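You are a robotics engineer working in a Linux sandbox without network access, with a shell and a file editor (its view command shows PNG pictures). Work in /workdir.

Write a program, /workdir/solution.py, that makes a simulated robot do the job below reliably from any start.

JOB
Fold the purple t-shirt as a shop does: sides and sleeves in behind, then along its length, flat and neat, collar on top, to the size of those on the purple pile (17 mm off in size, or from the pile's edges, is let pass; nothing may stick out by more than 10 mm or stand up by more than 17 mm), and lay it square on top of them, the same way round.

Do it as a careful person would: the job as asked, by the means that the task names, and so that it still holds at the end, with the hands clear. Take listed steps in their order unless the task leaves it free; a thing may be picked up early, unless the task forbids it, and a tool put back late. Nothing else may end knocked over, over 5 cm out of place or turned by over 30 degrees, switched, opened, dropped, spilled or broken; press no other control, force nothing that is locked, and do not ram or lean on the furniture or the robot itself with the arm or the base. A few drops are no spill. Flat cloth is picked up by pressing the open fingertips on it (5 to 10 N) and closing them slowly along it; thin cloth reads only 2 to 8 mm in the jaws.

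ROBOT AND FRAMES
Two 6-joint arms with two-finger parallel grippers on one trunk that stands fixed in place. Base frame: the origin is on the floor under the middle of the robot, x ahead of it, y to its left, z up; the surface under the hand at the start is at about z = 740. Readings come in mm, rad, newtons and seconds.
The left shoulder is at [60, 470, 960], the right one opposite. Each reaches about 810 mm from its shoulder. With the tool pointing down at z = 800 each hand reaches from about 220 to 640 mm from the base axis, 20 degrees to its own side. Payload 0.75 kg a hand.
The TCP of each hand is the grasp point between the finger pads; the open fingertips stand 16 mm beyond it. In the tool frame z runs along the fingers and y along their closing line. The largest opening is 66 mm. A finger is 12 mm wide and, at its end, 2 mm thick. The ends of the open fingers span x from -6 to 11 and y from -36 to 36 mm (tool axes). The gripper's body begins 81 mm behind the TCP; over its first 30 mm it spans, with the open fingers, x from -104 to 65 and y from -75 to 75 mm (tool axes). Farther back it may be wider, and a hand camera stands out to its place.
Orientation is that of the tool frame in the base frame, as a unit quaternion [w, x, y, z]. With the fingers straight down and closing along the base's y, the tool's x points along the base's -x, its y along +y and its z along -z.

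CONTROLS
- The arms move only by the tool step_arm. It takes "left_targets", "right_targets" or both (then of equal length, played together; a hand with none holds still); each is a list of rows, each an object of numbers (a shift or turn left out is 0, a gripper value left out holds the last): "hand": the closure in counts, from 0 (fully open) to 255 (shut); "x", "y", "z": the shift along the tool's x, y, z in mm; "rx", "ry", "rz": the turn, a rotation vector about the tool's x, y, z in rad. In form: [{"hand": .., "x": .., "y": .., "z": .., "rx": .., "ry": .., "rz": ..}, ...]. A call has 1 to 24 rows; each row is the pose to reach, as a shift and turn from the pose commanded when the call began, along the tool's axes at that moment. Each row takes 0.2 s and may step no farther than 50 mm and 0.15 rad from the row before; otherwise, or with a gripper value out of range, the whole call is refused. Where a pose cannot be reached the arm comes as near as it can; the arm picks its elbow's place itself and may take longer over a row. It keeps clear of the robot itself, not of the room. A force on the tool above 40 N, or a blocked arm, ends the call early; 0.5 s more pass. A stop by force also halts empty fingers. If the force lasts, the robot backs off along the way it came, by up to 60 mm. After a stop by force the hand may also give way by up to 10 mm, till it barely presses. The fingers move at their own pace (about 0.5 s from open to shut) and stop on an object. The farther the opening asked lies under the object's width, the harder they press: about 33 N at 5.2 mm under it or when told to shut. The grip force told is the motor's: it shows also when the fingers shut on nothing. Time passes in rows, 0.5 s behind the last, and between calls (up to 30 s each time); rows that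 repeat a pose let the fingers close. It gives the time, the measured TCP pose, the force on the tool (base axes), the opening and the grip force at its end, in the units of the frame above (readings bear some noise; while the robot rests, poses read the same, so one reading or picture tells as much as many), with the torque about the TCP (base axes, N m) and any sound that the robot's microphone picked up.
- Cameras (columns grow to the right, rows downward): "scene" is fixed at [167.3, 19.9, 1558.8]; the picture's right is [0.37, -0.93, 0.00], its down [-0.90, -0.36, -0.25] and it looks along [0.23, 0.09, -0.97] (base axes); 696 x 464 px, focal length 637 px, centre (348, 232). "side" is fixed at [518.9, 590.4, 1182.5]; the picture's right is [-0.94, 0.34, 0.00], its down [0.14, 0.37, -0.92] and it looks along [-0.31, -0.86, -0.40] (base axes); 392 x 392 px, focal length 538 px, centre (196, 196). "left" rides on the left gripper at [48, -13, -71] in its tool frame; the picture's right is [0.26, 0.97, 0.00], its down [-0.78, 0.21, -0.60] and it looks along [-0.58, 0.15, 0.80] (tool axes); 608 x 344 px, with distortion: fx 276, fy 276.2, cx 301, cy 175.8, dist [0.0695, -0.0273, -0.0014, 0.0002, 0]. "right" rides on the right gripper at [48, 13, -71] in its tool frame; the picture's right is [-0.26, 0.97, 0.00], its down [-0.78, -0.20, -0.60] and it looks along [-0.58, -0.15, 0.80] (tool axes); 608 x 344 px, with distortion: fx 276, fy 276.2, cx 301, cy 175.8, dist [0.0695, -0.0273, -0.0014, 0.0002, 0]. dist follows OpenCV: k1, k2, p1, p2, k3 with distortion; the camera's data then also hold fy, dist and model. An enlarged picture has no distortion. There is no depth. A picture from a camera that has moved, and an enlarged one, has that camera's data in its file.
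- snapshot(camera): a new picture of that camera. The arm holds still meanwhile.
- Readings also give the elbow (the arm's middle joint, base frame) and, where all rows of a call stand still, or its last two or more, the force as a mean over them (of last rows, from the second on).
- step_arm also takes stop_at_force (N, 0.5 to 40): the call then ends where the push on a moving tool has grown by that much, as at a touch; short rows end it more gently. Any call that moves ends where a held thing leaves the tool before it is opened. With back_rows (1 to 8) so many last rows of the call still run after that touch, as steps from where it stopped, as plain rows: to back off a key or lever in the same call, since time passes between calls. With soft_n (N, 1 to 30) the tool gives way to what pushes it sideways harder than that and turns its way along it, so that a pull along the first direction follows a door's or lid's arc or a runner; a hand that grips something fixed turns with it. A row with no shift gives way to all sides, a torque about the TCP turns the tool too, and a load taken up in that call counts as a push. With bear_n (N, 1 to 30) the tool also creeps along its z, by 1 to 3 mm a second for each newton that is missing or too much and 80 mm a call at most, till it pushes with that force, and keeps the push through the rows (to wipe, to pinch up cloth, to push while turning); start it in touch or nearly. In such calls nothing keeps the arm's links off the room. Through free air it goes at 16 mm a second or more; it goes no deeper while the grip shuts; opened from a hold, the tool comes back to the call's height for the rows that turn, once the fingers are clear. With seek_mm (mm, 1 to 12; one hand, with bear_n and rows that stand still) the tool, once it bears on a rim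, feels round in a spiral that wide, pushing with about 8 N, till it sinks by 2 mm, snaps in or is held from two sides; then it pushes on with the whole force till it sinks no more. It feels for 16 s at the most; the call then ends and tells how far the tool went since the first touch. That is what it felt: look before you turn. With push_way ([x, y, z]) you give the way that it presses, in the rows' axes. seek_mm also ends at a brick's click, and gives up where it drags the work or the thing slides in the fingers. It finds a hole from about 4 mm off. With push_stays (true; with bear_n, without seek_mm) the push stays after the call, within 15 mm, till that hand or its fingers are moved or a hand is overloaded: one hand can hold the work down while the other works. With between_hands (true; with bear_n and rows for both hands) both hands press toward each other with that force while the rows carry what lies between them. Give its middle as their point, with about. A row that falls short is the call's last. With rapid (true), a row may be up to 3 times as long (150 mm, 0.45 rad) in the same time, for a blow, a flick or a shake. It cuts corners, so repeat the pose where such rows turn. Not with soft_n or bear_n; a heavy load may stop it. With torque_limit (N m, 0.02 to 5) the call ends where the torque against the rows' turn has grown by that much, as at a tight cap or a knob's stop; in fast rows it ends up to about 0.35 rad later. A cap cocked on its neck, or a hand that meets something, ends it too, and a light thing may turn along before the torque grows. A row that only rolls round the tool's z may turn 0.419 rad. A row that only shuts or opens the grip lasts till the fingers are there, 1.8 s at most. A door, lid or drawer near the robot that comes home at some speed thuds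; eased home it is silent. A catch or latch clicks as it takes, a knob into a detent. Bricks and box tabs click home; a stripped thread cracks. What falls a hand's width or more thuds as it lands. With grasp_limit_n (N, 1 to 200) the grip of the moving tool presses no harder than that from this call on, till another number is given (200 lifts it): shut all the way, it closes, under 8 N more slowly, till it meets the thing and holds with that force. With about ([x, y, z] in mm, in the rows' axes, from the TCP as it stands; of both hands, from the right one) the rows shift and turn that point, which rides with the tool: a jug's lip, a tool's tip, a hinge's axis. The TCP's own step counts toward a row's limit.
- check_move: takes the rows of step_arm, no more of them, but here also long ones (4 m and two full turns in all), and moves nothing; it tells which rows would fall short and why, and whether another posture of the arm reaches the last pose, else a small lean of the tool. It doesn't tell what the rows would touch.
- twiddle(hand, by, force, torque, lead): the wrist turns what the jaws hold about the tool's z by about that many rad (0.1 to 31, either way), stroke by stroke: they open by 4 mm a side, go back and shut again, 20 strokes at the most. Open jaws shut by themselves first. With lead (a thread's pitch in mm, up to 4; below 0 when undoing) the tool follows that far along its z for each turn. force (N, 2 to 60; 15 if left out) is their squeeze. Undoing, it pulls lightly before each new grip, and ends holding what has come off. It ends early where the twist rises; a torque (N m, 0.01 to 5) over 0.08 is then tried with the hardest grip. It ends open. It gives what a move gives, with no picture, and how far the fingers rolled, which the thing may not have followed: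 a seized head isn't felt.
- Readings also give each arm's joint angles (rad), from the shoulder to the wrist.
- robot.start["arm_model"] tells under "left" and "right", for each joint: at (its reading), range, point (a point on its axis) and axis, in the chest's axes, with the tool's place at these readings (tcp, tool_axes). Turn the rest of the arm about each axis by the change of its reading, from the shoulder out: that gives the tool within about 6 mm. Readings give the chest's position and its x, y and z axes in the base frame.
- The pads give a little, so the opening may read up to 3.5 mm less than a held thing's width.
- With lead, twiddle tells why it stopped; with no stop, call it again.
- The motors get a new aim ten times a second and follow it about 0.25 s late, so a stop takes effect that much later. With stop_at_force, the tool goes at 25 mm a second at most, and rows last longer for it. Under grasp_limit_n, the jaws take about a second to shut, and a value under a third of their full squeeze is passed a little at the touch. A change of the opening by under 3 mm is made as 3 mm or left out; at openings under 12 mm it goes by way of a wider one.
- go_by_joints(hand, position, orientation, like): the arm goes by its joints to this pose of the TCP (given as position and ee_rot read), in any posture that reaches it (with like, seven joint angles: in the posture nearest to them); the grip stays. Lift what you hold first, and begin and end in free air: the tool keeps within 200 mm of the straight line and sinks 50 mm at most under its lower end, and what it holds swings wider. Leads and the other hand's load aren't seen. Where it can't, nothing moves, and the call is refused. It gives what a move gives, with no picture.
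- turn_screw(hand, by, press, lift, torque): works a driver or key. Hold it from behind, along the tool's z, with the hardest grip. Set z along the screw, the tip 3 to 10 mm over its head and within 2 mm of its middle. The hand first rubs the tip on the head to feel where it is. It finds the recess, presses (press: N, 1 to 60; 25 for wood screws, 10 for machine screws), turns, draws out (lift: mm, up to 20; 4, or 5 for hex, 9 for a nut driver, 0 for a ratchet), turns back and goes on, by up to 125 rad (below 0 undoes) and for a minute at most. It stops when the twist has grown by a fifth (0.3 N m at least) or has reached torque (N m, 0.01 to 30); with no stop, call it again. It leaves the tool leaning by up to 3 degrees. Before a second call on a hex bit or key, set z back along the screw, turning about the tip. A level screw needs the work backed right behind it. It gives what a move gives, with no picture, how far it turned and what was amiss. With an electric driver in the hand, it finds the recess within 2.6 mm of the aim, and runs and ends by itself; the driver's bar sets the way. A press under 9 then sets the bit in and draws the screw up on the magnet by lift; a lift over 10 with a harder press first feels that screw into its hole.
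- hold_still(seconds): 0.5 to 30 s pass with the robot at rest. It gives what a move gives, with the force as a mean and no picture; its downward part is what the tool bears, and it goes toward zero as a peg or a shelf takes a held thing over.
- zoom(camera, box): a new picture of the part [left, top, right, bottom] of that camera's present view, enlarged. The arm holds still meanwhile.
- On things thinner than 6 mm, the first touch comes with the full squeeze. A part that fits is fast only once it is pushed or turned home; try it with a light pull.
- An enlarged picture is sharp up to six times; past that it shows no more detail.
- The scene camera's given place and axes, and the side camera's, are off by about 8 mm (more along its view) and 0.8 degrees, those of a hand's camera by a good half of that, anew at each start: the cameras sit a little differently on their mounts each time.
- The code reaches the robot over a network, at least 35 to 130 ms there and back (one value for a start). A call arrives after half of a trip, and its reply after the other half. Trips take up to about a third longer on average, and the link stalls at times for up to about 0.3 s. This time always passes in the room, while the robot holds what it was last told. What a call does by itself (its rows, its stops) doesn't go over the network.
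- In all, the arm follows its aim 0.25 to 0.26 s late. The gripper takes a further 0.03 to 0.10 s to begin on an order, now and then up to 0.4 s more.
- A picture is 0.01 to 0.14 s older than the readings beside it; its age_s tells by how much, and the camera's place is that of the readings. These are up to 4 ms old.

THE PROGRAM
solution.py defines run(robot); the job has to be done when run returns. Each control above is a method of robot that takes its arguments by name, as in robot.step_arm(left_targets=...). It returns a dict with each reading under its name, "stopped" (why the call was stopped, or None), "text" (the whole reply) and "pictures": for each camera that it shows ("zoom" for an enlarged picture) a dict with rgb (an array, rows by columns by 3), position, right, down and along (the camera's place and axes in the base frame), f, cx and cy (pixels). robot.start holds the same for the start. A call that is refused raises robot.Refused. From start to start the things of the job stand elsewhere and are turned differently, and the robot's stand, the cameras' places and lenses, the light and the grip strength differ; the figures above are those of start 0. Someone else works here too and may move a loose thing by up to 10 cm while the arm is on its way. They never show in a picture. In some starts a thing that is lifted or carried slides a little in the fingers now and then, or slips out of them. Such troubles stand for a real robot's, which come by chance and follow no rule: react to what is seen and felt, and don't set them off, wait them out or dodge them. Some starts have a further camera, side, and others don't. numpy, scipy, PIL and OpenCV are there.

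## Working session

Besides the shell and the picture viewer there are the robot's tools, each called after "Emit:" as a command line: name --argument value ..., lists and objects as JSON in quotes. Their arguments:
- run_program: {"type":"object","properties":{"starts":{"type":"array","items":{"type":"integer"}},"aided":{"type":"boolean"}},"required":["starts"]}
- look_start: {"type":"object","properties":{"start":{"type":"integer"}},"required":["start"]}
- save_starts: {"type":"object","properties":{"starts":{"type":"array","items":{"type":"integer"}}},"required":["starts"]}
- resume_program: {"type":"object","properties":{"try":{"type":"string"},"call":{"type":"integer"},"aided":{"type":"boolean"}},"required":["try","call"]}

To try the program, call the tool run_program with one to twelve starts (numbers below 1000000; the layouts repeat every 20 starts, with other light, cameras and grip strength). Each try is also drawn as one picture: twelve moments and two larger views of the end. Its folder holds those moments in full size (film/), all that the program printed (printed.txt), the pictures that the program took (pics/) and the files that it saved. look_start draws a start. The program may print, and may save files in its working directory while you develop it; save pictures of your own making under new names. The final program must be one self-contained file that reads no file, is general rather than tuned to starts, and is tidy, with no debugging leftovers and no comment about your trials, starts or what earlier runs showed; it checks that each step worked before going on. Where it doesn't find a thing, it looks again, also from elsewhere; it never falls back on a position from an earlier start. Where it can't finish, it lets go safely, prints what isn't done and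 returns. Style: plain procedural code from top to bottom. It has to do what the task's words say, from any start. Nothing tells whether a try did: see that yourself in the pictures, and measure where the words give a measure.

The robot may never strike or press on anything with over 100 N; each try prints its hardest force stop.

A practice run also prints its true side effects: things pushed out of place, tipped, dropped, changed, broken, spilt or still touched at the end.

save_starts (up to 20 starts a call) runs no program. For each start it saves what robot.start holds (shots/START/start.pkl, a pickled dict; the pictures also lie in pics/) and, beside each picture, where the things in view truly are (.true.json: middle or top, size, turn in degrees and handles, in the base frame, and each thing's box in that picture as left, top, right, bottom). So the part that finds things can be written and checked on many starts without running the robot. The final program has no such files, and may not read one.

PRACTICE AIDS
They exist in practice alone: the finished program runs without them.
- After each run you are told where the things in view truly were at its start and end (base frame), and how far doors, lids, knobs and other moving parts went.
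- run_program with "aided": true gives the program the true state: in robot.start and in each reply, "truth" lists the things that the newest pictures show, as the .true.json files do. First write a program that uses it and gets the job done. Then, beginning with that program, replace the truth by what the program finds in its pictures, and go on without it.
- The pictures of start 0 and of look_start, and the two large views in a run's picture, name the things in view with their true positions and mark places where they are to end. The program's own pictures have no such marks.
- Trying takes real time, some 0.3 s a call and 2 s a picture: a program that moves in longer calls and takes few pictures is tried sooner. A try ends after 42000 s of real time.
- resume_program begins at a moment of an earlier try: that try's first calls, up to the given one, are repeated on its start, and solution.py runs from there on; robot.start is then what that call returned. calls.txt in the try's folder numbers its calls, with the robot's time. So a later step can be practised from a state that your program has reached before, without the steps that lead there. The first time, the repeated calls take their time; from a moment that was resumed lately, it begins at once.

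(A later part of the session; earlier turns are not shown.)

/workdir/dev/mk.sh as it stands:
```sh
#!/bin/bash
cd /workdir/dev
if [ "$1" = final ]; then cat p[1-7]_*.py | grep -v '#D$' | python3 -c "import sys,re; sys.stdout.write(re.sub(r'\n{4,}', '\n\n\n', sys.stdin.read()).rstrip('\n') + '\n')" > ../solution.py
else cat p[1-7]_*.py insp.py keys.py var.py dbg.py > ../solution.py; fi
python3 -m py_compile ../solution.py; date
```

```bash
cd /workdir/dev && ./mk.sh final && wc -l ../solution.py && sed -n 1,420p ../solution.py
```

```text
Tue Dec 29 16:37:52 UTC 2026
1227 ../solution.py
"""Folds the purple t-shirt as a shop does and lays it on the purple pile.

The shirt lies back up. Both hands fold its sides in and its hem to the collar; then one hand scoops it up
and turns it over onto the pile. Lengths are in mm and angles in degrees, in the base frame unless a frame is named.
"""
import cv2
import numpy as np
from scipy.optimize import least_squares
from scipy.spatial import cKDTree
from scipy.spatial.transform import Rotation as Rot

HANDS = ("left", "right")
SHOULDER = {"left": np.array([60.0, 470, 960]), "right": np.array([60.0, -470, 960])}
SIGN = {"left": 1, "right": -1}
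TABLE = 741.0
TIP = 16.0      # the fingertips stand this far beyond the TCP
WRIST = 216.0   # the wrist joint lies this far behind the fingertips

# Half outline of the shirt in its own frame: x from the hem to the collar, y from its middle.
HALF_SHIRT = np.array([(0, 166.5), (264, 166.5), (249, 204.5), (338, 260.5), (346, 252), (396, 172),
                       (439, 66), (450.5, 53), (440.5, 37.5), (434, 10), (434, 0)], float)
SHIRT = np.vstack([HALF_SHIRT, (HALF_SHIRT[::-1] * [1, -1])[1:]])
HEM_CORNER, SLEEVE_CORNER = HALF_SHIRT[0], HALF_SHIRT[3]
SHOULDER_X, COLLAR_X = 429.0, 448.0
PURPLE = np.array([114.0, 86, 142])


class Failed(Exception):
    """A step that could not be done."""


# ---------------------------------------------------------------- plane geometry

def unit(azimuth):
    return np.array([np.cos(np.radians(azimuth)), np.sin(np.radians(azimuth))])


def bearing(v):
    return np.degrees(np.arctan2(v[1], v[0]))


def to_base(frame, points):
    """Points of a plane frame (x, y, degrees) in the base frame."""
    return np.asarray(points, float) @ np.array([unit(frame[2]), unit(frame[2] + 90)]) + frame[:2]


def to_frame(frame, points):
    return (np.asarray(points, float) - frame[:2]) @ np.array([unit(frame[2]), unit(frame[2] + 90)]).T


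def outline_distance(points, polygon):
    """Signed distance of each point from the nearest side of a closed polygon."""
    sides = np.roll(polygon, -1, 0) - polygon
    rel = points[:, None] - polygon
    along = np.clip((rel * sides).sum(-1) / (sides * sides).sum(-1), 0, 1)
    rel = rel - along[..., None] * sides
    dist = np.linalg.norm(rel, axis=-1)
    i, k = np.arange(len(points)), dist.argmin(1)
    return dist[i, k] * np.sign(sides[k, 0] * rel[i, k, 1] - sides[k, 1] * rel[i, k, 0])


def fit_line(u, v, slope_weight=30.0):
    """Robust line v(u) as polynomial coefficients; a short stretch is taken as nearly level."""
    middle = np.median(u)
    keep = slice(None, None, max(1, len(u) // 80))
    fit = least_squares(lambda c: np.r_[c[0] * (u[keep] - middle) + c[1] - v[keep], slope_weight * c[0]],
                        [0, np.median(v)], loss="soft_l1", f_scale=1.5, x_scale=[0.01, 1]).x
    return np.array([fit[0], fit[1] - fit[0] * middle])


# ---------------------------------------------------------------- pictures

def lens(pic):
    matrix = np.array([[pic["f"], 0, pic["cx"]], [0, pic.get("fy", pic["f"]), pic["cy"]], [0, 0, 1.0]])
    return matrix, np.array(pic.get("dist", np.zeros(5)), float)


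def project(pic, points, place, axes):
    local = (np.array(points, float).reshape(-1, 3) - place) @ axes
    return cv2.projectPoints(local, np.zeros(3), np.zeros(3), *lens(pic))[0].reshape(-1, 2)


def on_plane(pic, pixels, z):
    """Where the pixels' rays meet the level plane at height z (x, y)."""
    if len(pixels) == 0:
        return np.zeros((0, 2))
    flat = cv2.undistortPoints(np.array(pixels, float).reshape(-1, 1, 2), *lens(pic)).reshape(-1, 2)
    rays, place = np.c_[flat, np.ones(len(flat))] @ pic["axes"].T, pic["place"]
    return place[:2] + rays[:, :2] * ((z - place[2]) / np.minimum(rays[:, 2], -1e-3))[:, None]


def colour_masks(pic, darkest=40):
    """Masks of the purple cloth and of the wooden top. The cloth's colour tells the picture's colour cast."""
    rgb = cv2.GaussianBlur(pic["rgb"], (0, 0), 0.8).astype(np.float32) + 4
    r, g, b = np.moveaxis(rgb, 2, 0)
    purple = (np.log(b / g) > 0.17) & (r > g) & (b > 45)
    if purple.sum() > 500:
        cast = np.median(rgb[purple], 0) / PURPLE
        r, g, b = np.moveaxis(rgb * cast.mean() / cast, 2, 0)
    wood = (np.log(r / b) > np.where(r > 70, 0.15, 0.3)) & (np.log(g / b) > np.where(r > 110, 0.02, 0.08))
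    wood &= r > darkest
    return cv2.morphologyEx(purple.astype(np.uint8), cv2.MORPH_OPEN, np.ones((3, 3))), wood.astype(np.uint8)


def on_table_border(px, wood, shadow):
    """Those pixels that border on the table, or on a shadow so many pixels wide, and not on the picture's rim."""
    inside = np.all((px > 2) & (px < np.array(wood.shape[::-1]) - 3), axis=1)
    return px[inside & (cv2.dilate(wood, np.ones((2 * shadow + 1,) * 2))[px[:, 1], px[:, 0]] > 0)]


def edge_pixels(pic):
    """Pixels of the cloth's outline; where an arm hides it, they are left out."""
    purple, wood = colour_masks(pic)
    contours = cv2.findContours(purple, cv2.RETR_EXTERNAL, cv2.CHAIN_APPROX_NONE)[0]
    contours = [c.reshape(-1, 2) for c in contours if cv2.contourArea(c) > 150]
    return on_table_border(np.vstack(contours), wood, 3) if contours else np.zeros((0, 2))


def edge_points(pic, z=TABLE + 1):
    return on_plane(pic, edge_pixels(pic), z)


def top_map(pic, z, cell=5.0):
    """Grid over the table: +1 cloth, -1 wood, 0 unseen. Index (i, j) lies at origin + cell * (i, j)."""
    origin = np.array([-100.0, -600.0])
    total = np.zeros((int(1100 / cell), int(1500 / cell)), np.float32)
    purple, wood = colour_masks(pic)
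    pixels = np.argwhere(np.ones_like(purple))[:, ::-1]
    index = np.round((on_plane(pic, pixels, z) - origin) / cell).astype(int)
    ok = np.all((index >= 0) & (index < total.shape), axis=1)
    np.add.at(total, tuple(index[ok].T), (purple.astype(np.float32) - wood).ravel()[ok])
    return np.sign(total), origin, cell


def search_shape(pic, polygon, z, turns, around=None):
    """Coarse frame (x, y, degrees) in which the polygon covers most cloth and least wood, anywhere or near a place."""
    grid, origin, cell = top_map(pic, z)
    if around is not None:
        grid[np.linalg.norm(origin + cell * np.moveaxis(np.indices(grid.shape), 0, 2) - around, axis=2) > 260] = -1
    grid[grid < 0] = -2
    best = (-np.inf, None)
    for turn in turns:
        corners = to_base([0, 0, turn], polygon) / cell
        low = np.floor(corners.min(0))
        stamp = np.zeros(np.ceil(corners.max(0) - low).astype(int) + 1, np.float32)
        cv2.fillPoly(stamp, [np.round(corners - low).astype(np.int32)[:, ::-1]], 1.0)
        score = cv2.matchTemplate(grid, stamp, cv2.TM_CCORR) / stamp.sum()
        at = np.unravel_index(score.argmax(), score.shape)
        if score[at] > best[0]:
            best = (score[at], np.r_[origin + cell * (at - low), turn])
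    return best[1]


def fit_shape(points, polygon, frame, part=None, gates=(40, 18, 8)):
    """Refines the frame so that the polygon lies on the edge points (those in the given part of it).
    Returns the frame, or None where too little of the outline is seen."""
    guess = frame = np.array(frame, float)
    for gate in gates:
        local = to_frame(frame, points)
        near = np.abs(outline_distance(local, polygon)) < gate if len(points) else np.zeros(0, bool)
        if part is not None:
            near &= part(local)
        if near.sum() < 60:
            return None
        used = points[near][::max(1, near.sum() // 200)]
        frame = frame + least_squares(
            lambda step: np.r_[outline_distance(to_frame(frame + step, used), polygon), 0.05 * (frame + step - guess)],
            np.zeros(3), loss="soft_l1", f_scale=2.0).x
    return frame


def corner_near(points, expected, direction, radius=45):
    """The edge point farthest along the azimuth near the expected corner; None if there is no edge."""
    points = points[np.linalg.norm(points - expected, axis=1) < radius]
    if len(points) < 10:
        return None
    reach = points @ unit(direction)
    return points[reach > reach.max() - 2].mean(0)


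def side_line(points, frame, side, span, band=(55, 135)):
    """Line |y|(x), in the frame, of the edge on that side (+1 left, -1 right) within span; None if unseen."""
    x, y = (to_frame(frame, points) * [1, side]).T
    near = (x > span[0]) & (x < span[1]) & (y > band[0]) & (y < band[1])
    return fit_line(x[near], y[near]) if near.sum() >= 25 else None


def middle_line(points, frame, span):
    """The frame moved onto the middle between the two side edges, and the half width as a line; None if unseen."""
    for band in ((55, 135), (70, 118)):
        left, right = (side_line(points, frame, side, span, band) for side in (1, -1))
        if left is None or right is None:
            return None
        slope, offset = (left - right) / 2
        frame = np.r_[to_base(frame, [0, offset]), frame[2] + np.degrees(slope)]
    return frame, (left + right) / 2


def end_of(points, frame, span, across, percentile=50):
    """Place along the frame's x of the edge within span, judged where |y| is within across; None if unseen."""
    x, y = to_frame(frame, points).T
    near = (x > span[0]) & (x < span[1]) & (np.abs(y) >= across[0]) & (np.abs(y) < across[1])
    return np.percentile(x[near], percentile) if near.sum() >= 12 else None


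def collar_of(points, frame, expected, slack=35):
    """Place along the frame's x of the collar's tips, from as much of the neck and the shoulders as is seen."""
    x, y = to_frame(frame, points).T
    tips = x + COLLAR_X - np.interp(np.abs(y), HALF_SHIRT[:4:-1, 1], HALF_SHIRT[:4:-1, 0])
    near = (np.abs(y) < 78) & (np.abs(tips - expected) < slack)
    return np.median(tips[near]) if near.sum() >= 12 else None


def shade_of(pic):
    """A measure that is low on the grippers, which are darker and greyer than the cloth and the wood."""
    rgb = cv2.GaussianBlur(pic["rgb"], (0, 0), 0.8).astype(np.float32)
    return 2 * np.ptp(rgb, axis=2) + rgb.max(2)


def fingertip_in(pic, expected, pointing, radius=48):
    """Where the picture shows the tip of a finger that points along the azimuth; None if there is none.
    It is looked for around the expected point, at that height."""
    frame = np.r_[expected[:2], pointing]
    local = np.moveaxis(np.indices((2 * radius, 2 * radius)), 0, 2).reshape(-1, 2) - radius
    pixels = project(pic, np.c_[to_base(frame, local), np.full(len(local), expected[2])], pic["place"], pic["axes"])
    pixels = pixels.reshape(2 * radius, 2 * radius, 2).astype(np.float32)
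    window = cv2.remap(shade_of(pic), pixels, None, cv2.INTER_LINEAR)
    finger, ground = np.percentile(window[:radius // 2], 12), np.percentile(window[-radius // 2:], 30)
    dark = cv2.morphologyEx((window < 0.55 * finger + 0.45 * ground).astype(np.uint8), cv2.MORPH_OPEN, np.ones((4, 4)))
    count, labels, stats, _ = cv2.connectedComponentsWithStats(dark)
    if count < 2 or finger > 0.75 * ground:
        return None
    points = np.argwhere(labels == 1 + stats[1:, 4].argmax()) - radius
    end = points[:, 0].max()
    return to_base(frame, [end, points[points[:, 0] > end - 12, 1].mean()]) if end < radius - 3 else None


# ---------------------------------------------------------------- moving the arms

AIM = {}     # per hand: the commanded fingertip point, tool rotation and opening
NOW = {}     # the latest readings
MOUNT = {}   # per hand: its camera's place in the tool frame
SCENE = {}   # the scene camera's calibrated place and axes


class Slipped(Failed):
    """The cloth left the jaws."""


def tool_pose(hand):
    """Measured fingertip point and tool rotation."""
    axes = Rot.from_quat(np.roll(NOW[hand + "_ee_rot"], -1)).as_matrix()
    return np.array(NOW[hand + "_position"], float) + TIP * axes[:, 2], axes


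def tip_of(hand):
    return tool_pose(hand)[0]


def facing(closing=90.0, tilt=0.0, toward=0.0, roll=0.0, side=1):
    """Tool rotation: jaws closing along an azimuth, fingers leaning by tilt toward an azimuth, then
    rolled about their own axis (degrees). With side -1 it is the mirror image in the base's x-z plane."""
    upright = Rot.from_euler("z", closing - 90, degrees=True).as_matrix() @ np.diag([-1.0, 1, -1])
    lean = Rot.from_rotvec(np.r_[unit(toward - 90), 0] * np.radians(tilt)).as_matrix()
    mirror = np.diag([1.0, side, 1])
    return mirror @ lean @ upright @ Rot.from_euler("z", roll, degrees=True).as_matrix() @ mirror


def blend(a, b, share):
    return a @ Rot.from_rotvec(Rot.from_matrix(a.T @ b).as_rotvec() * share).as_matrix()


def stretch(hand, tip, axes):
    """Distance of the wrist from the shoulder."""
    return np.linalg.norm(np.array(tip, float) - WRIST * axes[:, 2] - SHOULDER[hand])


def leaning(hand, tip, closing, toward, least=0, side=1, limit=571):
    """The rotation with the least tilt toward the azimuth that reaches the point in comfort."""
    for tilt in range(least, 50):
        axes = facing(closing, tilt, toward, side=side)
        if stretch(hand, tip, axes) < limit:
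            break
    return axes


def give(hand, point):
    """Millimetres by which the soft arm yields to one newton there."""
    return (np.linalg.norm(np.array(point[:2]) - SHOULDER[hand][:2]) / 560) ** 2 / 0.9


def plan_rows(ways, step, turn_step):
    """Rows of poses from the commanded ones through the ways, for the hands named in them."""
    last = {hand: AIM[hand] for hand in HANDS if any(hand in way for way in ways)}
    rows = []
    for way in ways:
        goal, count = {}, way.get("rows", 1)
        for hand, pose in last.items():
            asked = list(way.get(hand, ())) + [None] * 3
            goal[hand] = [old if new is None else new for old, new in zip(pose, asked)]
            goal[hand][0] = np.array(goal[hand][0], float)
            turn = Rot.from_matrix(pose[1].T @ goal[hand][1]).magnitude()
            count = max(count, np.linalg.norm(goal[hand][0] - pose[0]) / step, turn / turn_step)
        count = int(np.ceil(count))
        for share in np.arange(1, count + 1) / count:
            rows.append({hand: [pose[0] + share * (goal[hand][0] - pose[0]),
                                blend(pose[1], goal[hand][1], share), goal[hand][2]] for hand, pose in last.items()})
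        last = goal
    return rows


def as_target(hand, pose):
    tip, axes, _ = AIM[hand]
    shift = axes.T @ ((pose[0] - TIP * pose[1][:, 2]) - (tip - TIP * axes[:, 2]))
    turn = Rot.from_matrix(axes.T @ pose[1]).as_rotvec()
    return dict(zip(("x", "y", "z", "rx", "ry", "rz"), map(float, np.r_[shift, turn])),
                hand=int(round(255 * (1 - pose[2] / 66))))


def nearest_row(rows):
    def distance(row):
        return sum(np.linalg.norm(pose[0] - tip_of(hand))
                   + 100 * Rot.from_matrix(pose[1].T @ tool_pose(hand)[1]).magnitude() for hand, pose in row.items())
    return int(np.argmin([distance(row) for row in rows]))


def move(robot, *ways, step=40.0, retries=2, **options):
    """Plays ways of the form {hand: (fingertip point, rotation, opening), "rows": least number of rows};
    what is left out or None stays as it is. Returns whether a touch ended it, where one was asked for."""
    turn_step = 0.44 if options.get("rapid") else 0.13
    rows = plan_rows(ways, step, turn_step)
    while rows:
        part, rows = rows[:24], rows[24:]
        reply = robot.step_arm(**{hand + "_targets": [as_target(hand, row[hand]) for row in part]
                                  for hand in part[0]}, **options)
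        NOW.update(reply)
        if not reply["stopped"]:
            short = "out of reach" in reply["text"]
            AIM.update(part[nearest_row(part)] if short else part[-1])
            if short and max(np.linalg.norm(pose[0] - AIM[hand][0]) for hand, pose in part[-1].items()) > 25:
                raise Failed("a pose was out of reach")
            continue
        reached = nearest_row(part)
        if "as was asked" in reply["stopped"]:
            for hand, pose in part[reached].items():
                line = part[-1][hand][0] - AIM[hand][0]
                AIM[hand] = [pose[0] + line * (line @ (tip_of(hand) - pose[0])) / max(line @ line, 1), *pose[1:]]
            return True
        for hand, pose in part[reached].items():
            AIM[hand] = [*tool_pose(hand), pose[2]]
        if "left the tool" in reply["stopped"] and not any(holds(hand) for hand in part[0]):
            raise Slipped("the cloth slipped out of the fingers")
        if retries == 0:
            raise Failed("an arm was stopped: " + reply["stopped"])
        retries -= 1
        rows = plan_rows(part[min(reached + 1, len(part) - 1):] + rows, step, turn_step)
    return False


def shifted(hands, shift):
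    return {hand: (AIM[hand][0] + shift,) for hand in hands}


def make_up(robot, goals, weights=(1, 1, 0), tolerance=2.5):
    """Makes up for what the soft arms lack to the fingertip points."""
    lack = {hand: np.clip((goal - tip_of(hand)) * weights, -18, 18) for hand, goal in goals.items()}
    if max(np.linalg.norm(v) for v in lack.values()) > tolerance:
        move(robot, {hand: (AIM[hand][0] + v,) for hand, v in lack.items()}, step=15)


def withdraw(robot, hands=HANDS):
    """Takes the hands up and aside, out of the scene camera's view of the shirt."""
    ways = [{}, {}]
    for hand in hands:
        rest = np.array([280, 310 * SIGN[hand], 950.0])
        tip = AIM[hand][0]
        ways[0][hand] = (np.r_[tip[:2] + 0.2 * (rest - tip)[:2], max(tip[2], 840)],)
        ways[1][hand] = (rest, facing(), 66)
    move(robot, *ways)


def stand_aside(robot, attempt):
    """Takes empty hands to another place, in case they hide something from the scene camera."""
    if all(AIM[hand][2] > 0 for hand in HANDS):
        move(robot, {hand: ([340, (400 + 60 * attempt) * SIGN[hand], 1000], facing()) for hand in HANDS})


def holds(hand):
    return AIM[hand][2] == 0 and NOW[hand + "_finger_gap"] > 0.7


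def put_down(robot):
    """Lowers what the hands hold, opens them and takes them clear."""
    for hand in filter(holds, HANDS):
        tip = tip_of(hand)
        if tip[2] > 800:
            move(robot, {hand: ([max(tip[0], 250), *tip[1:]],)})
            move(robot, {hand: ([*AIM[hand][0][:2], 800],)}, step=10, stop_at_force=15)
    move(robot, {**{hand: (AIM[hand][0] + [0, 0, 10], None, max(AIM[hand][2], 30)) for hand in HANDS}, "rows": 3})
    withdraw(robot)


def with_retries(robot, step, *arguments):
    """Does a step. Where the cloth is missed or slips, the hands let go and begin it anew, with a new look."""
    for _ in range(2):
        try:
            return step(robot, *arguments)
        except Slipped as trouble:
            print(f"Trying again: {trouble}.")
            put_down(robot)
    return step(robot, *arguments)


# ---------------------------------------------------------------- looking

def picture(robot, camera):
    """A new picture, with the camera's place and axes as far as they are calibrated."""
    pic = dict(robot.snapshot(camera=camera)["pictures"][camera])
    u, _, v = np.linalg.svd(np.array([pic["right"], pic["down"], pic["along"]], float).T)
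    pic.update(place=np.array(pic["position"], float), axes=u @ v)
```

```bash
cd /workdir && sed -n 420,830p solution.py
```

```text
    pic.update(place=np.array(pic["position"], float), axes=u @ v)
    if camera == "scene":
        pic.update(SCENE)
    elif camera in MOUNT:
        tip, axes = tool_pose(camera)
        pic["place"] = tip + axes @ (MOUNT[camera] - [0, 0, TIP])
    return pic


def scene_edges(robot, z):
    return edge_points(picture(robot, "scene"), z)


def calibrate_scene(pic, frame):
    """Finds the scene camera's height and lean from the outline of the flat shirt. Returns the shirt's frame."""
    def camera(step):
        return dict(place=pic["place"] + [0, 0, step[0]],
                    axes=Rot.from_rotvec([*step[1:3], 0], degrees=True).as_matrix() @ pic["axes"])

    def misfit(step):
        points = to_frame(frame + step[3:], on_plane({**pic, **camera(step)}, pixels, TABLE + 1))
        return np.r_[outline_distance(points, SHIRT) + 0.8, step[:3] * [0.15, 2, 2]]

    pixels = edge_pixels(pic)
    pixels = pixels[np.abs(outline_distance(to_frame(frame, on_plane(pic, pixels, TABLE + 1)), SHIRT)) < 10]
    pixels = pixels[::max(1, len(pixels) // 300)]
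    step = least_squares(misfit, np.zeros(6), loss="soft_l1").x
    SCENE.update(camera(step))
    return frame + step[3:]


def fingertip_corners(shade, hand):
    """Pixels of the four inner corners of the open fingertips, which are darker and greyer than all behind them."""
    shade = shade[:, ::SIGN[hand]]
    corners = []
    for (x0, x1, y0, y1), directions in (((130, 260, 50, 170), ((1, -1), (1, 0.27))),
                                         ((340, 470, 100, 230), ((-0.15, -1), (-1, -0.17)))):
        window = cv2.resize(np.ascontiguousarray(shade[y0:y1, x0:x1]), None, fx=4, fy=4, interpolation=cv2.INTER_CUBIC)
        dark = (window <= np.mean(np.percentile(window, [8, 75]))).astype(np.uint8)
        _, labels, stats, _ = cv2.connectedComponentsWithStats(cv2.morphologyEx(dark, cv2.MORPH_OPEN, np.ones((5, 5))))
        finger = np.argwhere(labels == (1 + stats[1:, 4].argmax() if len(stats) > 1 else 0))[:, ::-1]
        for direction in directions:
            reach = finger @ direction / np.hypot(*direction)
            corners.append([x0, y0] + (finger[reach > reach.max() - 1.5].mean(0) - 1.5) / 4)
    corners = np.array(corners)
    if hand == "right":
        corners[:, 0] = shade.shape[1] - 1 - corners[:, 0]
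    return corners


def calibrate_mount(hand, pics):
    """Finds the hand camera's place on its gripper from where it sees the open fingertips (last picture: now)."""
    axes = tool_pose(hand)[1].T @ pics[-1]["axes"]
    tips = np.array([[5.8, -33.1, TIP], [-3.8, -32.9, TIP], [5.8, 33.1, TIP], [-3.8, 32.9, TIP]]) * [1, SIGN[hand], 1]
    nominal = np.array([48, -13 * SIGN[hand], -71.0])
    shades = [shade_of(pic) for pic in pics]
    best, MOUNT[hand] = 4.0, nominal
    for shade in shades + [np.max(shades, 0), np.median(shades, 0)]:
        seen = fingertip_corners(shade, hand)
        fit = least_squares(lambda place: (project(pics[-1], tips, place, axes) - seen).ravel(), nominal)
        if np.abs(fit.fun).max() < best and np.linalg.norm(fit.x - nominal) < 20:
            best, MOUNT[hand] = np.abs(fit.fun).max(), fit.x


def shirt_outline(creases):
    """Outline of the shirt with the sides folded at the creases {side: line |y|(x)}."""
    halves = []
    for side in (1, -1):
        half = HALF_SHIRT
        if side in creases:
            hem, shoulder = np.polyval(creases[side], [0, SHOULDER_X])
            shoulder_x = np.interp(shoulder, HALF_SHIRT[7:2:-1, 1], HALF_SHIRT[7:2:-1, 0])
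            half = np.vstack([(0, hem), (shoulder_x, shoulder), HALF_SHIRT[7:]])
        halves.append(half * [1, side])
    return np.vstack([halves[0], halves[1][-2::-1]])


def locate_shirt(robot, creases, guess=None, part=None):
    """Frame of the shirt (the middle of its hem and the direction of its collar) and the edge points seen.
    The guess gives way where the outline fits clearly better elsewhere."""
    outline = shirt_outline(creases)
    for attempt in range(3):
        pic = picture(robot, "scene")
        points = edge_points(pic, TABLE + 2)
        frame, most = None, 0
        for start in (guess, search_shape(pic, outline, TABLE + 2, range(-40, 41, 4))):
            fit = None if start is None else fit_shape(points, outline, start, part)
            count = 0 if fit is None else np.sum(np.abs(outline_distance(to_frame(fit, points), outline)) < 10)
            if count > 1.3 * most:
                frame, most = fit, count
        if frame is not None:
            return frame, points
        stand_aside(robot, attempt)
    raise Failed("the shirt was not found")


def shirt_corners(points, frame, side):
    """Corners of the hem and of the sleeve on that side, and whether each is wholly in view;
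    one that is not is taken to be where the frame puts it."""
    corners, in_view = [], []
    for corner, direction in ((HEM_CORNER, 135), (SLEEVE_CORNER, 75)):
        expected, direction = to_base(frame, corner * [1, side]), frame[2] + side * direction
        seen = corner_near(points, expected, direction, 40)
        around = np.zeros((1, 2)) if seen is None else points[np.linalg.norm(points - seen, axis=1) < 24] - seen
        flanks = around @ unit(direction + 90)
        in_view.append(min(-flanks.min(), flanks.max()) > 9)
        corners.append(seen if in_view[-1] else expected)
    return corners, in_view


def sleeve_corner_in(points, frame, side):
    """That sleeve's corner among the edge points, told from the pile's edges by its shape; None if it is not seen."""
    corner = SLEEVE_CORNER * [1, side]
    local = 3 * np.unique(np.round(to_frame(frame, points) / 3), axis=0)
    local = local[np.linalg.norm(local - corner, axis=1) < 120]
    if len(local) < 20:
        return None
    shifts = np.moveaxis(np.mgrid[-45:46:3, -45:46:3], 0, 2).reshape(-1, 2)
    shift = max(shifts, key=lambda s: np.sum(np.abs(outline_distance(local - s, SHIRT)) < 3))
    return corner_near(points, to_base(frame, corner + shift), frame[2] + 75 * side, 20)


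def look_at_sleeves(robot, frame):
    """Per hand: where it sees the corner of the sleeve on its side from close by, or None."""
    pics = {hand: [robot.start["pictures"][hand], picture(robot, hand)] for hand in HANDS}
    for height in (850, 785):
        way = {}
        for hand, side in SIGN.items():
            tip = np.r_[to_base(frame, SLEEVE_CORNER * [1, side]) - [12, 8 * side], height]
            way[hand] = (tip, leaning(hand, tip, 90, -20, side=side))
        move(robot, way)
        for hand in HANDS:
            pics[hand].append(picture(robot, hand))
    for hand in HANDS:
        calibrate_mount(hand, pics[hand])
    return {hand: sleeve_corner_in(edge_points(picture(robot, hand)), frame, side) for hand, side in SIGN.items()}


def survey(robot):
    """Finds the shirt and ties the scene camera to the hands. Returns the shirt's frame."""
    withdraw(robot)
    for _ in range(3):
        SCENE.clear()
        frame, _ = locate_shirt(robot, {})
        frame = calibrate_scene(picture(robot, "scene"), frame)
        found = look_at_sleeves(robot, frame)
        withdraw(robot)
        moved = np.linalg.norm(locate_shirt(robot, {}, frame)[0][:2] - frame[:2])
        if moved < 8 and all(corner is not None for corner in found.values()):
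            break
    else:
        raise Failed("the hands did not find the sleeves")
    expected = to_base(frame, SLEEVE_CORNER * [[1, 1], [1, -1]])
    turn = np.clip(bearing(found["left"] - found["right"]) - bearing(expected[0] - expected[1]), -3, 3)
    tie = np.r_[sum(found.values()) / 2 - to_base([0, 0, turn], expected.mean(0)), turn]
    SCENE.update(place=np.r_[to_base(tie, SCENE["place"][:2]), SCENE["place"][2]],
                 axes=Rot.from_euler("z", turn, degrees=True).as_matrix() @ SCENE["axes"])
    return np.r_[to_base(tie, frame[:2]), frame[2] + turn]


# ---------------------------------------------------------------- folding the sides in

HEM_X = 244.0        # nearest that an upright hand may come to the robot's trunk
PINCH_Y = 74.0       # a hem corner this far across is in reach of the other side's upright hand
FOLD_AT = {-1: (244.0, -33.0), 1: (250.0, 17.0)}   # where the middle of the hem lies while that side is folded


def slide(robot, hand, point, shift, closing):
    """Presses the open fingertips on the shirt and slides it over the table."""
    way = shift / np.linalg.norm(shift)
    far = max((point, point + shift), key=lambda p: np.linalg.norm(p - SHOULDER[hand][:2]))
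    outward = bearing(far - SHOULDER[hand][:2])
    if np.linalg.norm(far - SHOULDER[hand][:2]) > 565:
        closing = outward + 90
    axes = leaning(hand, [*far, TABLE - 6], closing % 180, outward)
    move(robot, {hand: ([*point, 800], axes, 66)}, {hand: ([*point, 762],)},
         {hand: ([*point, TABLE + 3 - 8 * give(hand, point)],), "rows": 3})
    start = tip_of(hand)
    move(robot, shifted([hand], np.r_[shift + 18 * way, 0]), step=22)
    make_up(robot, {hand: start + np.r_[shift + 3 * way, 0]}, tolerance=7)
    move(robot, shifted([hand], np.r_[-12 * way, 30]), shifted([hand], np.r_[-20 * way, 90]))
    withdraw(robot, [hand])


def pinch(robot, grips, thickness=0.7):
    """Pinches up the cloth at its edge: one fingertip on the cloth, the other on the table beside it.
    A grip has the place on the edge, the closing azimuth (outward), a depth, and functions that find the place
    among edge points and give the hand's rotation there. Returns how far from where it was expected each was found."""
    def middle(grip, place):
        return place + unit(grip["outward"]) * (5 - grip["depth"] / 2)

    def look_from_above(places, height):
        move(robot, *[{hand: ([*middle(g, places[hand]), z], g["axes"](places[hand]), 66) for hand, g in grips.items()}
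                      for z in (height, 768)])
        found = {hand: g["find"](edge_points(picture(robot, hand))) for hand, g in grips.items()}
        if any(place is None for place in found.values()):
            raise Slipped("the shirt's edge was not where it seemed to be")
        return found

    offsets, found = {}, {hand: g["place"] for hand, g in grips.items()}
    for attempt in range(3):
        # A soft arm sinks when it moves sideways, so a large correction is made from higher up.
        expected, found = found, look_from_above(found, 795 if attempt else 815)
        if max(np.linalg.norm(found[hand] - expected[hand]) for hand in grips) > 10:
            found = look_from_above(found, 800)
        offsets = {**{hand: found[hand] - g["place"] for hand, g in grips.items()}, **offsets}
        spots = {hand: middle(g, found[hand]) for hand, g in grips.items()}
        move(robot, {**{hand: ([*spots[hand], 756], None, g["depth"] + 10) for hand, g in grips.items()}, "rows": 3})
        soft = {hand: give(hand, spot) for hand, spot in spots.items()}
        top = TABLE + 2 * thickness
        move(robot, {**{hand: ([*(AIM[hand][0][:2] + spot - tip_of(hand)[:2]), top - 11 * soft[hand]],)
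                        for hand, spot in spots.items()}, "rows": 3})

        # The fingertips press by as much as the arm stays above its aim.
        lack = {hand: 4 + (8 + 2 * attempt) * soft[hand] - (tip_of(hand) - AIM[hand][0])[2] for hand in grips}
        lack = {hand: min(mm, 10) if mm > 0 else min(mm + 4, 0) for hand, mm in lack.items()}
        if max(map(abs, lack.values())) > 1.5:
            move(robot, {hand: (AIM[hand][0] - [0, 0, mm],) for hand, mm in lack.items()})
        move(robot, {**{hand: (AIM[hand][0] - np.r_[unit(g["outward"]) * (g["depth"] / 4 + 1.5), 0], None, 0)
                        for hand, g in grips.items()}, "rows": 4}, {"rows": 2}, grasp_limit_n=30)
        grips = {hand: {**g, "depth": g["depth"] + 3} for hand, g in grips.items()
                 if NOW[hand + "_finger_gap"] < (0.7 if attempt else thickness)}
        if not grips:
            return offsets
        opened = {hand: (AIM[hand][0] + [0, 0, 10], None, g["depth"] + 10) for hand, g in grips.items()}
        move(robot, {**opened, "rows": 3}, shifted(grips, [0, 0, 45]))
    raise Slipped("a pinch came up empty")


def let_go(robot, hands, way):
    """Opens the jaws a little and takes them off the cloth, along the way and up."""
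    near, far = {}, {}
    for hand in hands:
        tip, axes, _ = AIM[hand]
        near[hand] = (tip + np.r_[3 * way, 12], None, 24)
        clear = tip + np.r_[12 * way, 80]
        inward = (SHOULDER[hand] - clear) * [1, 1, 0]
        far[hand] = (clear + inward / np.linalg.norm(inward) * np.clip(stretch(hand, clear, axes) - 574, 0, 30),)
    move(robot, {**near, "rows": 2}, {**far, "rows": 3})


def bring_in_reach(robot, frame, creases, side):
    """Slides the shirt until the hand from the other side can pinch this side's hem corner.
    Returns the shirt's frame, the corners of its hem and sleeve on this side, and whether each is in view."""
    for slides in range(4):
        frame, points = locate_shirt(robot, creases, frame)
        corners, in_view = shirt_corners(points, frame, side)
        shift = np.array([HEM_X, side * PINCH_Y]) - corners[0]
        if (-24 < shift[0] < 12 and -10 < side * shift[1] < 40) or slides == 3:
            return frame, corners, in_view
        shift = np.array([max(shift[0], min(shift[0] + 15, 0)), shift[1] - 5 * side * bool(creases)])

        # Cloth buckles when it is pushed, so the fingers pull on the part that leads.
        if creases:
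            flap = to_base(frame, [225, side * (50 - np.polyval(creases[-side], 225))])
            slide(robot, HANDS[side > 0], flap, shift, 90 + frame[2])
        else:
            ahead = to_base(frame, [235, 0]) + 135 * unit(bearing(shift))
            slide(robot, HANDS[side > 0], ahead, shift, bearing(shift))
        frame = frame + [*shift, 0]


def flap_ways(lifts, shares):
    """Ways along arches; each lift has its two ends (fingertip points), the rotations there and a relative height."""
    ways = []
    for share in shares:
        done, way = (1 - np.cos(np.pi * share)) / 2, {}
        for hand, (start, end, first, last, height) in lifts.items():
            span = np.linalg.norm((end - start)[:2])
            rise = min(height * span / 2 * np.sin(np.pi * share), 8 + 1.3 * span * done)
            way[hand] = (start + done * (end - start) + [0, 0, rise], blend(first, last, done))
        ways.append(way)
    return ways


def fold_side(robot, frame, creases, side, wanted):
    """Folds one side with its sleeve onto the back, along the wanted line |y|(x). The hand of that side
    takes the sleeve, the other one the hem. Returns the shirt's frame and the crease as they came out."""
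    def beside_flap(points):
        return side * points[:, 1] < 55

    sleeve, hem = HANDS[::side]
    mirror = np.array([1, side])
    frame, corners, in_view = bring_in_reach(robot, frame, creases, side)
    turn = side * frame[2]
    grips = {hem: dict(place=corners[0], find=lambda points: corner_near(points, corners[0], side * (135 + turn)),
                       outward=side * (120 + turn), depth=25, axes=lambda _: facing(120 + turn, side=side)),
             sleeve: dict(place=corners[1], find=lambda points: corner_near(points, corners[1], side * (75 + turn)),
                          outward=side * (75 + turn), depth=16,
                          axes=lambda place: leaning(sleeve, [*place, 730], 75 + turn, turn - 15, side=side))}
    offsets = pinch(robot, grips)
    offsets = {hem: offsets[hem] * in_view[0], sleeve: offsets[sleeve] * in_view[1]}
    held = {hem: HEM_CORNER - 23 * unit(120), sleeve: SLEEVE_CORNER - 14 * unit(75)}

    # Draw the shirt toward this side, from where both hands reach the whole way over.
    frame = np.array([FOLD_AT[side][0], FOLD_AT[side][1] - 7 * side, 1.1 * side])
    starts = {hand: np.r_[to_base(frame, held[hand] * mirror) + 0.7 * offsets[hand], 750] for hand in grips}
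    starts[sleeve][0] += 6
    starts[hem][0] = max(starts[hem][0], FOLD_AT[side][0] + 7)
    first = {hem: leaning(hem, starts[hem], 95, 95, side=side), sleeve: facing(75, 22, 72, side=side)}
    move(robot, {hand: ([*tip_of(hand)[:2], 750],) for hand in grips},
         {hand: (starts[hand], first[hand]) for hand in grips}, step=28)
    make_up(robot, starts)
    if not all(holds(hand) for hand in grips):
        raise Slipped("the cloth slipped out of the fingers")
    frame, _ = locate_shirt(robot, creases, frame, beside_flap)

    # Each held point goes to its mirror image in the crease, with some spare for the cloth's slack.
    ends = {}
    for hand, spare, z in ((hem, 1, 759), (sleeve, 14, 764)) if creases else ((hem, -3, 759), (sleeve, 16.5, 760)):
        x, y = held[hand]
        now = tip_of(hand)[:2]
        across = side * (2 * (np.polyval(wanted, x) + spare) - y) - to_frame(frame, now - 0.5 * offsets[hand])[1]
        ends[hand] = np.r_[now + across * unit(frame[2] + 90) + abs(across) * wanted[0] * 0.7 * unit(frame[2]), z]
    last = {hem: leaning(hem, ends[hem], 85, 93, least=25, side=side),
            sleeve: leaning(sleeve, ends[sleeve], 85, -32, least=15, side=side)}
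    lifts = {hand: (starts[hand] - [0, 0, 4], ends[hand], first[hand], last[hand], height)
             for hand, height in ((hem, 0.85), (sleeve, 0.75))}
    ways = flap_ways(lifts, np.arange(13) / 12)
    move(robot, *ways[1:], step=30)
    if not all(holds(hand) for hand in grips):
        move(robot, *ways[-2::-1], step=30)
        raise Slipped("the cloth slipped out of the fingers")
    let_go(robot, grips, np.array([0, -side]))
    withdraw(robot)
    frame, points = locate_shirt(robot, creases, frame, beside_flap)
    crease = side_line(points, frame, side, (10, 420))
    if crease is None or abs(np.polyval(crease - wanted, 150)) > 25:
        raise Failed("a side did not stay folded")
    return frame, crease


# ---------------------------------------------------------------- folding it along its length

STRIP = 439.0        # from the hem to the collar's tips, once the sides are folded in
HEM_DEPTH = 38.0     # how far the inner finger stands on the cloth when the hem is pinched
HEM_INSET = 25.0     # how far from the side's crease it is pinched
HEM_HELD = 29.0      # how far from the hem's edge the jaws then hold it
DRAWN_TO = 150.0     # the hem is drawn this near, over the robot's trunk, to bring the collar in reach


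def hem_grip(frame, half, side):
    """A pinch on the hem, in the middle of that side's flap; the hand leans outward to make room for the other."""
    def find(points):
        edge = side_line(points, frame, side, (8, 70), (half - 24, half + 24))
        if edge is None:
            return None
        y = np.polyval(edge, 30) - HEM_INSET
        x = end_of(points[side * to_frame(frame, points)[:, 1] > 0], frame, (-26, 26), (y - 14, y + 14))
        return None if x is None else to_base(frame, [x, side * y])

    closing = 150 + side * frame[2]
    return dict(place=to_base(frame, [0, side * (half - HEM_INSET)]), find=find, outward=side * closing,
                depth=HEM_DEPTH, axes=lambda _: facing(closing, 30, closing + 90, side=side))


def hem_axes(turn, side, forward):
    """Rotation of a hand that carries the hem, its wrist tipped toward the collar by so many degrees."""
    return (Rot.from_euler("yz", [forward, turn], degrees=True).as_matrix()
            @ facing(175, 30 + forward / 3, 265, side=side))


def locate_strip(robot, frame, creases):
    """Frame (the middle of the hem) and half width at the hem of the shirt with its sides folded in."""
    frame, points = locate_shirt(robot, creases, frame)
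    seen = middle_line(points, frame, (30, 400))
    hem = seen and end_of(points, seen[0], (-40, 50), (0, 75))
    if hem is None:
        raise Failed("the sides do not lie folded in")
    frame, half = seen
    return np.r_[to_base(frame, [hem, 0]), frame[2]], np.polyval(half, 30)


def fold_length(robot, frame, creases, length):
    """Takes the hem with both hands, draws the shirt closer and lays the hem behind the collar.
    Returns about where the packet lies: its middle and the direction of its collar."""
    frame, half = locate_strip(robot, frame, creases)
    offsets = pinch(robot, {hand: hem_grip(frame, half, side) for hand, side in SIGN.items()}, 3.0)
    held = {hand: to_frame(frame, tip_of(hand)[:2] - offsets[hand]) for hand in HANDS}
    short = np.clip(2 * (length + 19) - STRIP, 35, 65)
    free = (STRIP - short) / 2 + 4 - HEM_HELD
    apex = TABLE + 0.87 * free

    def way(x, z, forward):
        return {hand: ([*(to_base(frame, [x, held[hand][1] + 6 * side]) + 0.7 * offsets[hand]), z],
                       hem_axes(frame[2], side, forward)) for hand, side in SIGN.items()}

    back = to_frame(frame, [DRAWN_TO, frame[1]])[0]
    move(robot, shifted(HANDS, [6, 0, 35]), way(HEM_HELD + 10, TABLE + 0.7 * free, -5), way(0, apex - 10, -5), step=30)
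    move(robot, way(back, apex, -5), step=30)
    points = scene_edges(robot, TABLE + 5)
    expected = back + STRIP - 0.53 * free
    collar = collar_of(points, frame, expected, 60) or expected
    frame = (middle_line(points, frame, (collar - 170, collar - 35)) or [frame])[0]
    collar = collar_of(points, frame, collar) or collar

    foot = collar - short - HEM_HELD - free
    move(robot, way(foot, apex, 0), step=30)
    move(robot, *[way(foot + share * free, TABLE + 22 + height * (apex - TABLE - 22), 15 * share)
                  for share, height in ((0.25, 0.92), (0.55, 0.64), (0.8, 0.32), (0.95, 0.14))], step=25)

    # Just before it is laid down, the hem goes on by twice as much as the packet is still too long.
    points = scene_edges(robot, TABLE + 8)
    collar = collar_of(points, frame, collar, 20) or collar
    fold = end_of(points, frame, (collar - length - 50, collar - length + 15), (0, 65), 35)
    reached = np.mean([to_frame(frame, tip_of(hand)[:2] - 0.7 * offsets[hand])[0] for hand in HANDS])
    end = reached + (26 if fold is None else np.clip(2 * (collar - fold - length) + 4, 0, 48))
    move(robot, way(end, TABLE + 22, 15), step=15)
    make_up(robot, {hand: pose[0] for hand, pose in way(end, TABLE + 22, 15).items()}, (1, 1, 1), tolerance=4)
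    move(robot, {**{hand: (AIM[hand][0] + [0, 0, 3], None, 24) for hand in HANDS}, "rows": 2})
    move(robot, way(end + 25, AIM["left"][0][2] + 6, 6), way(end + 15, 850, 0), step=20)
```

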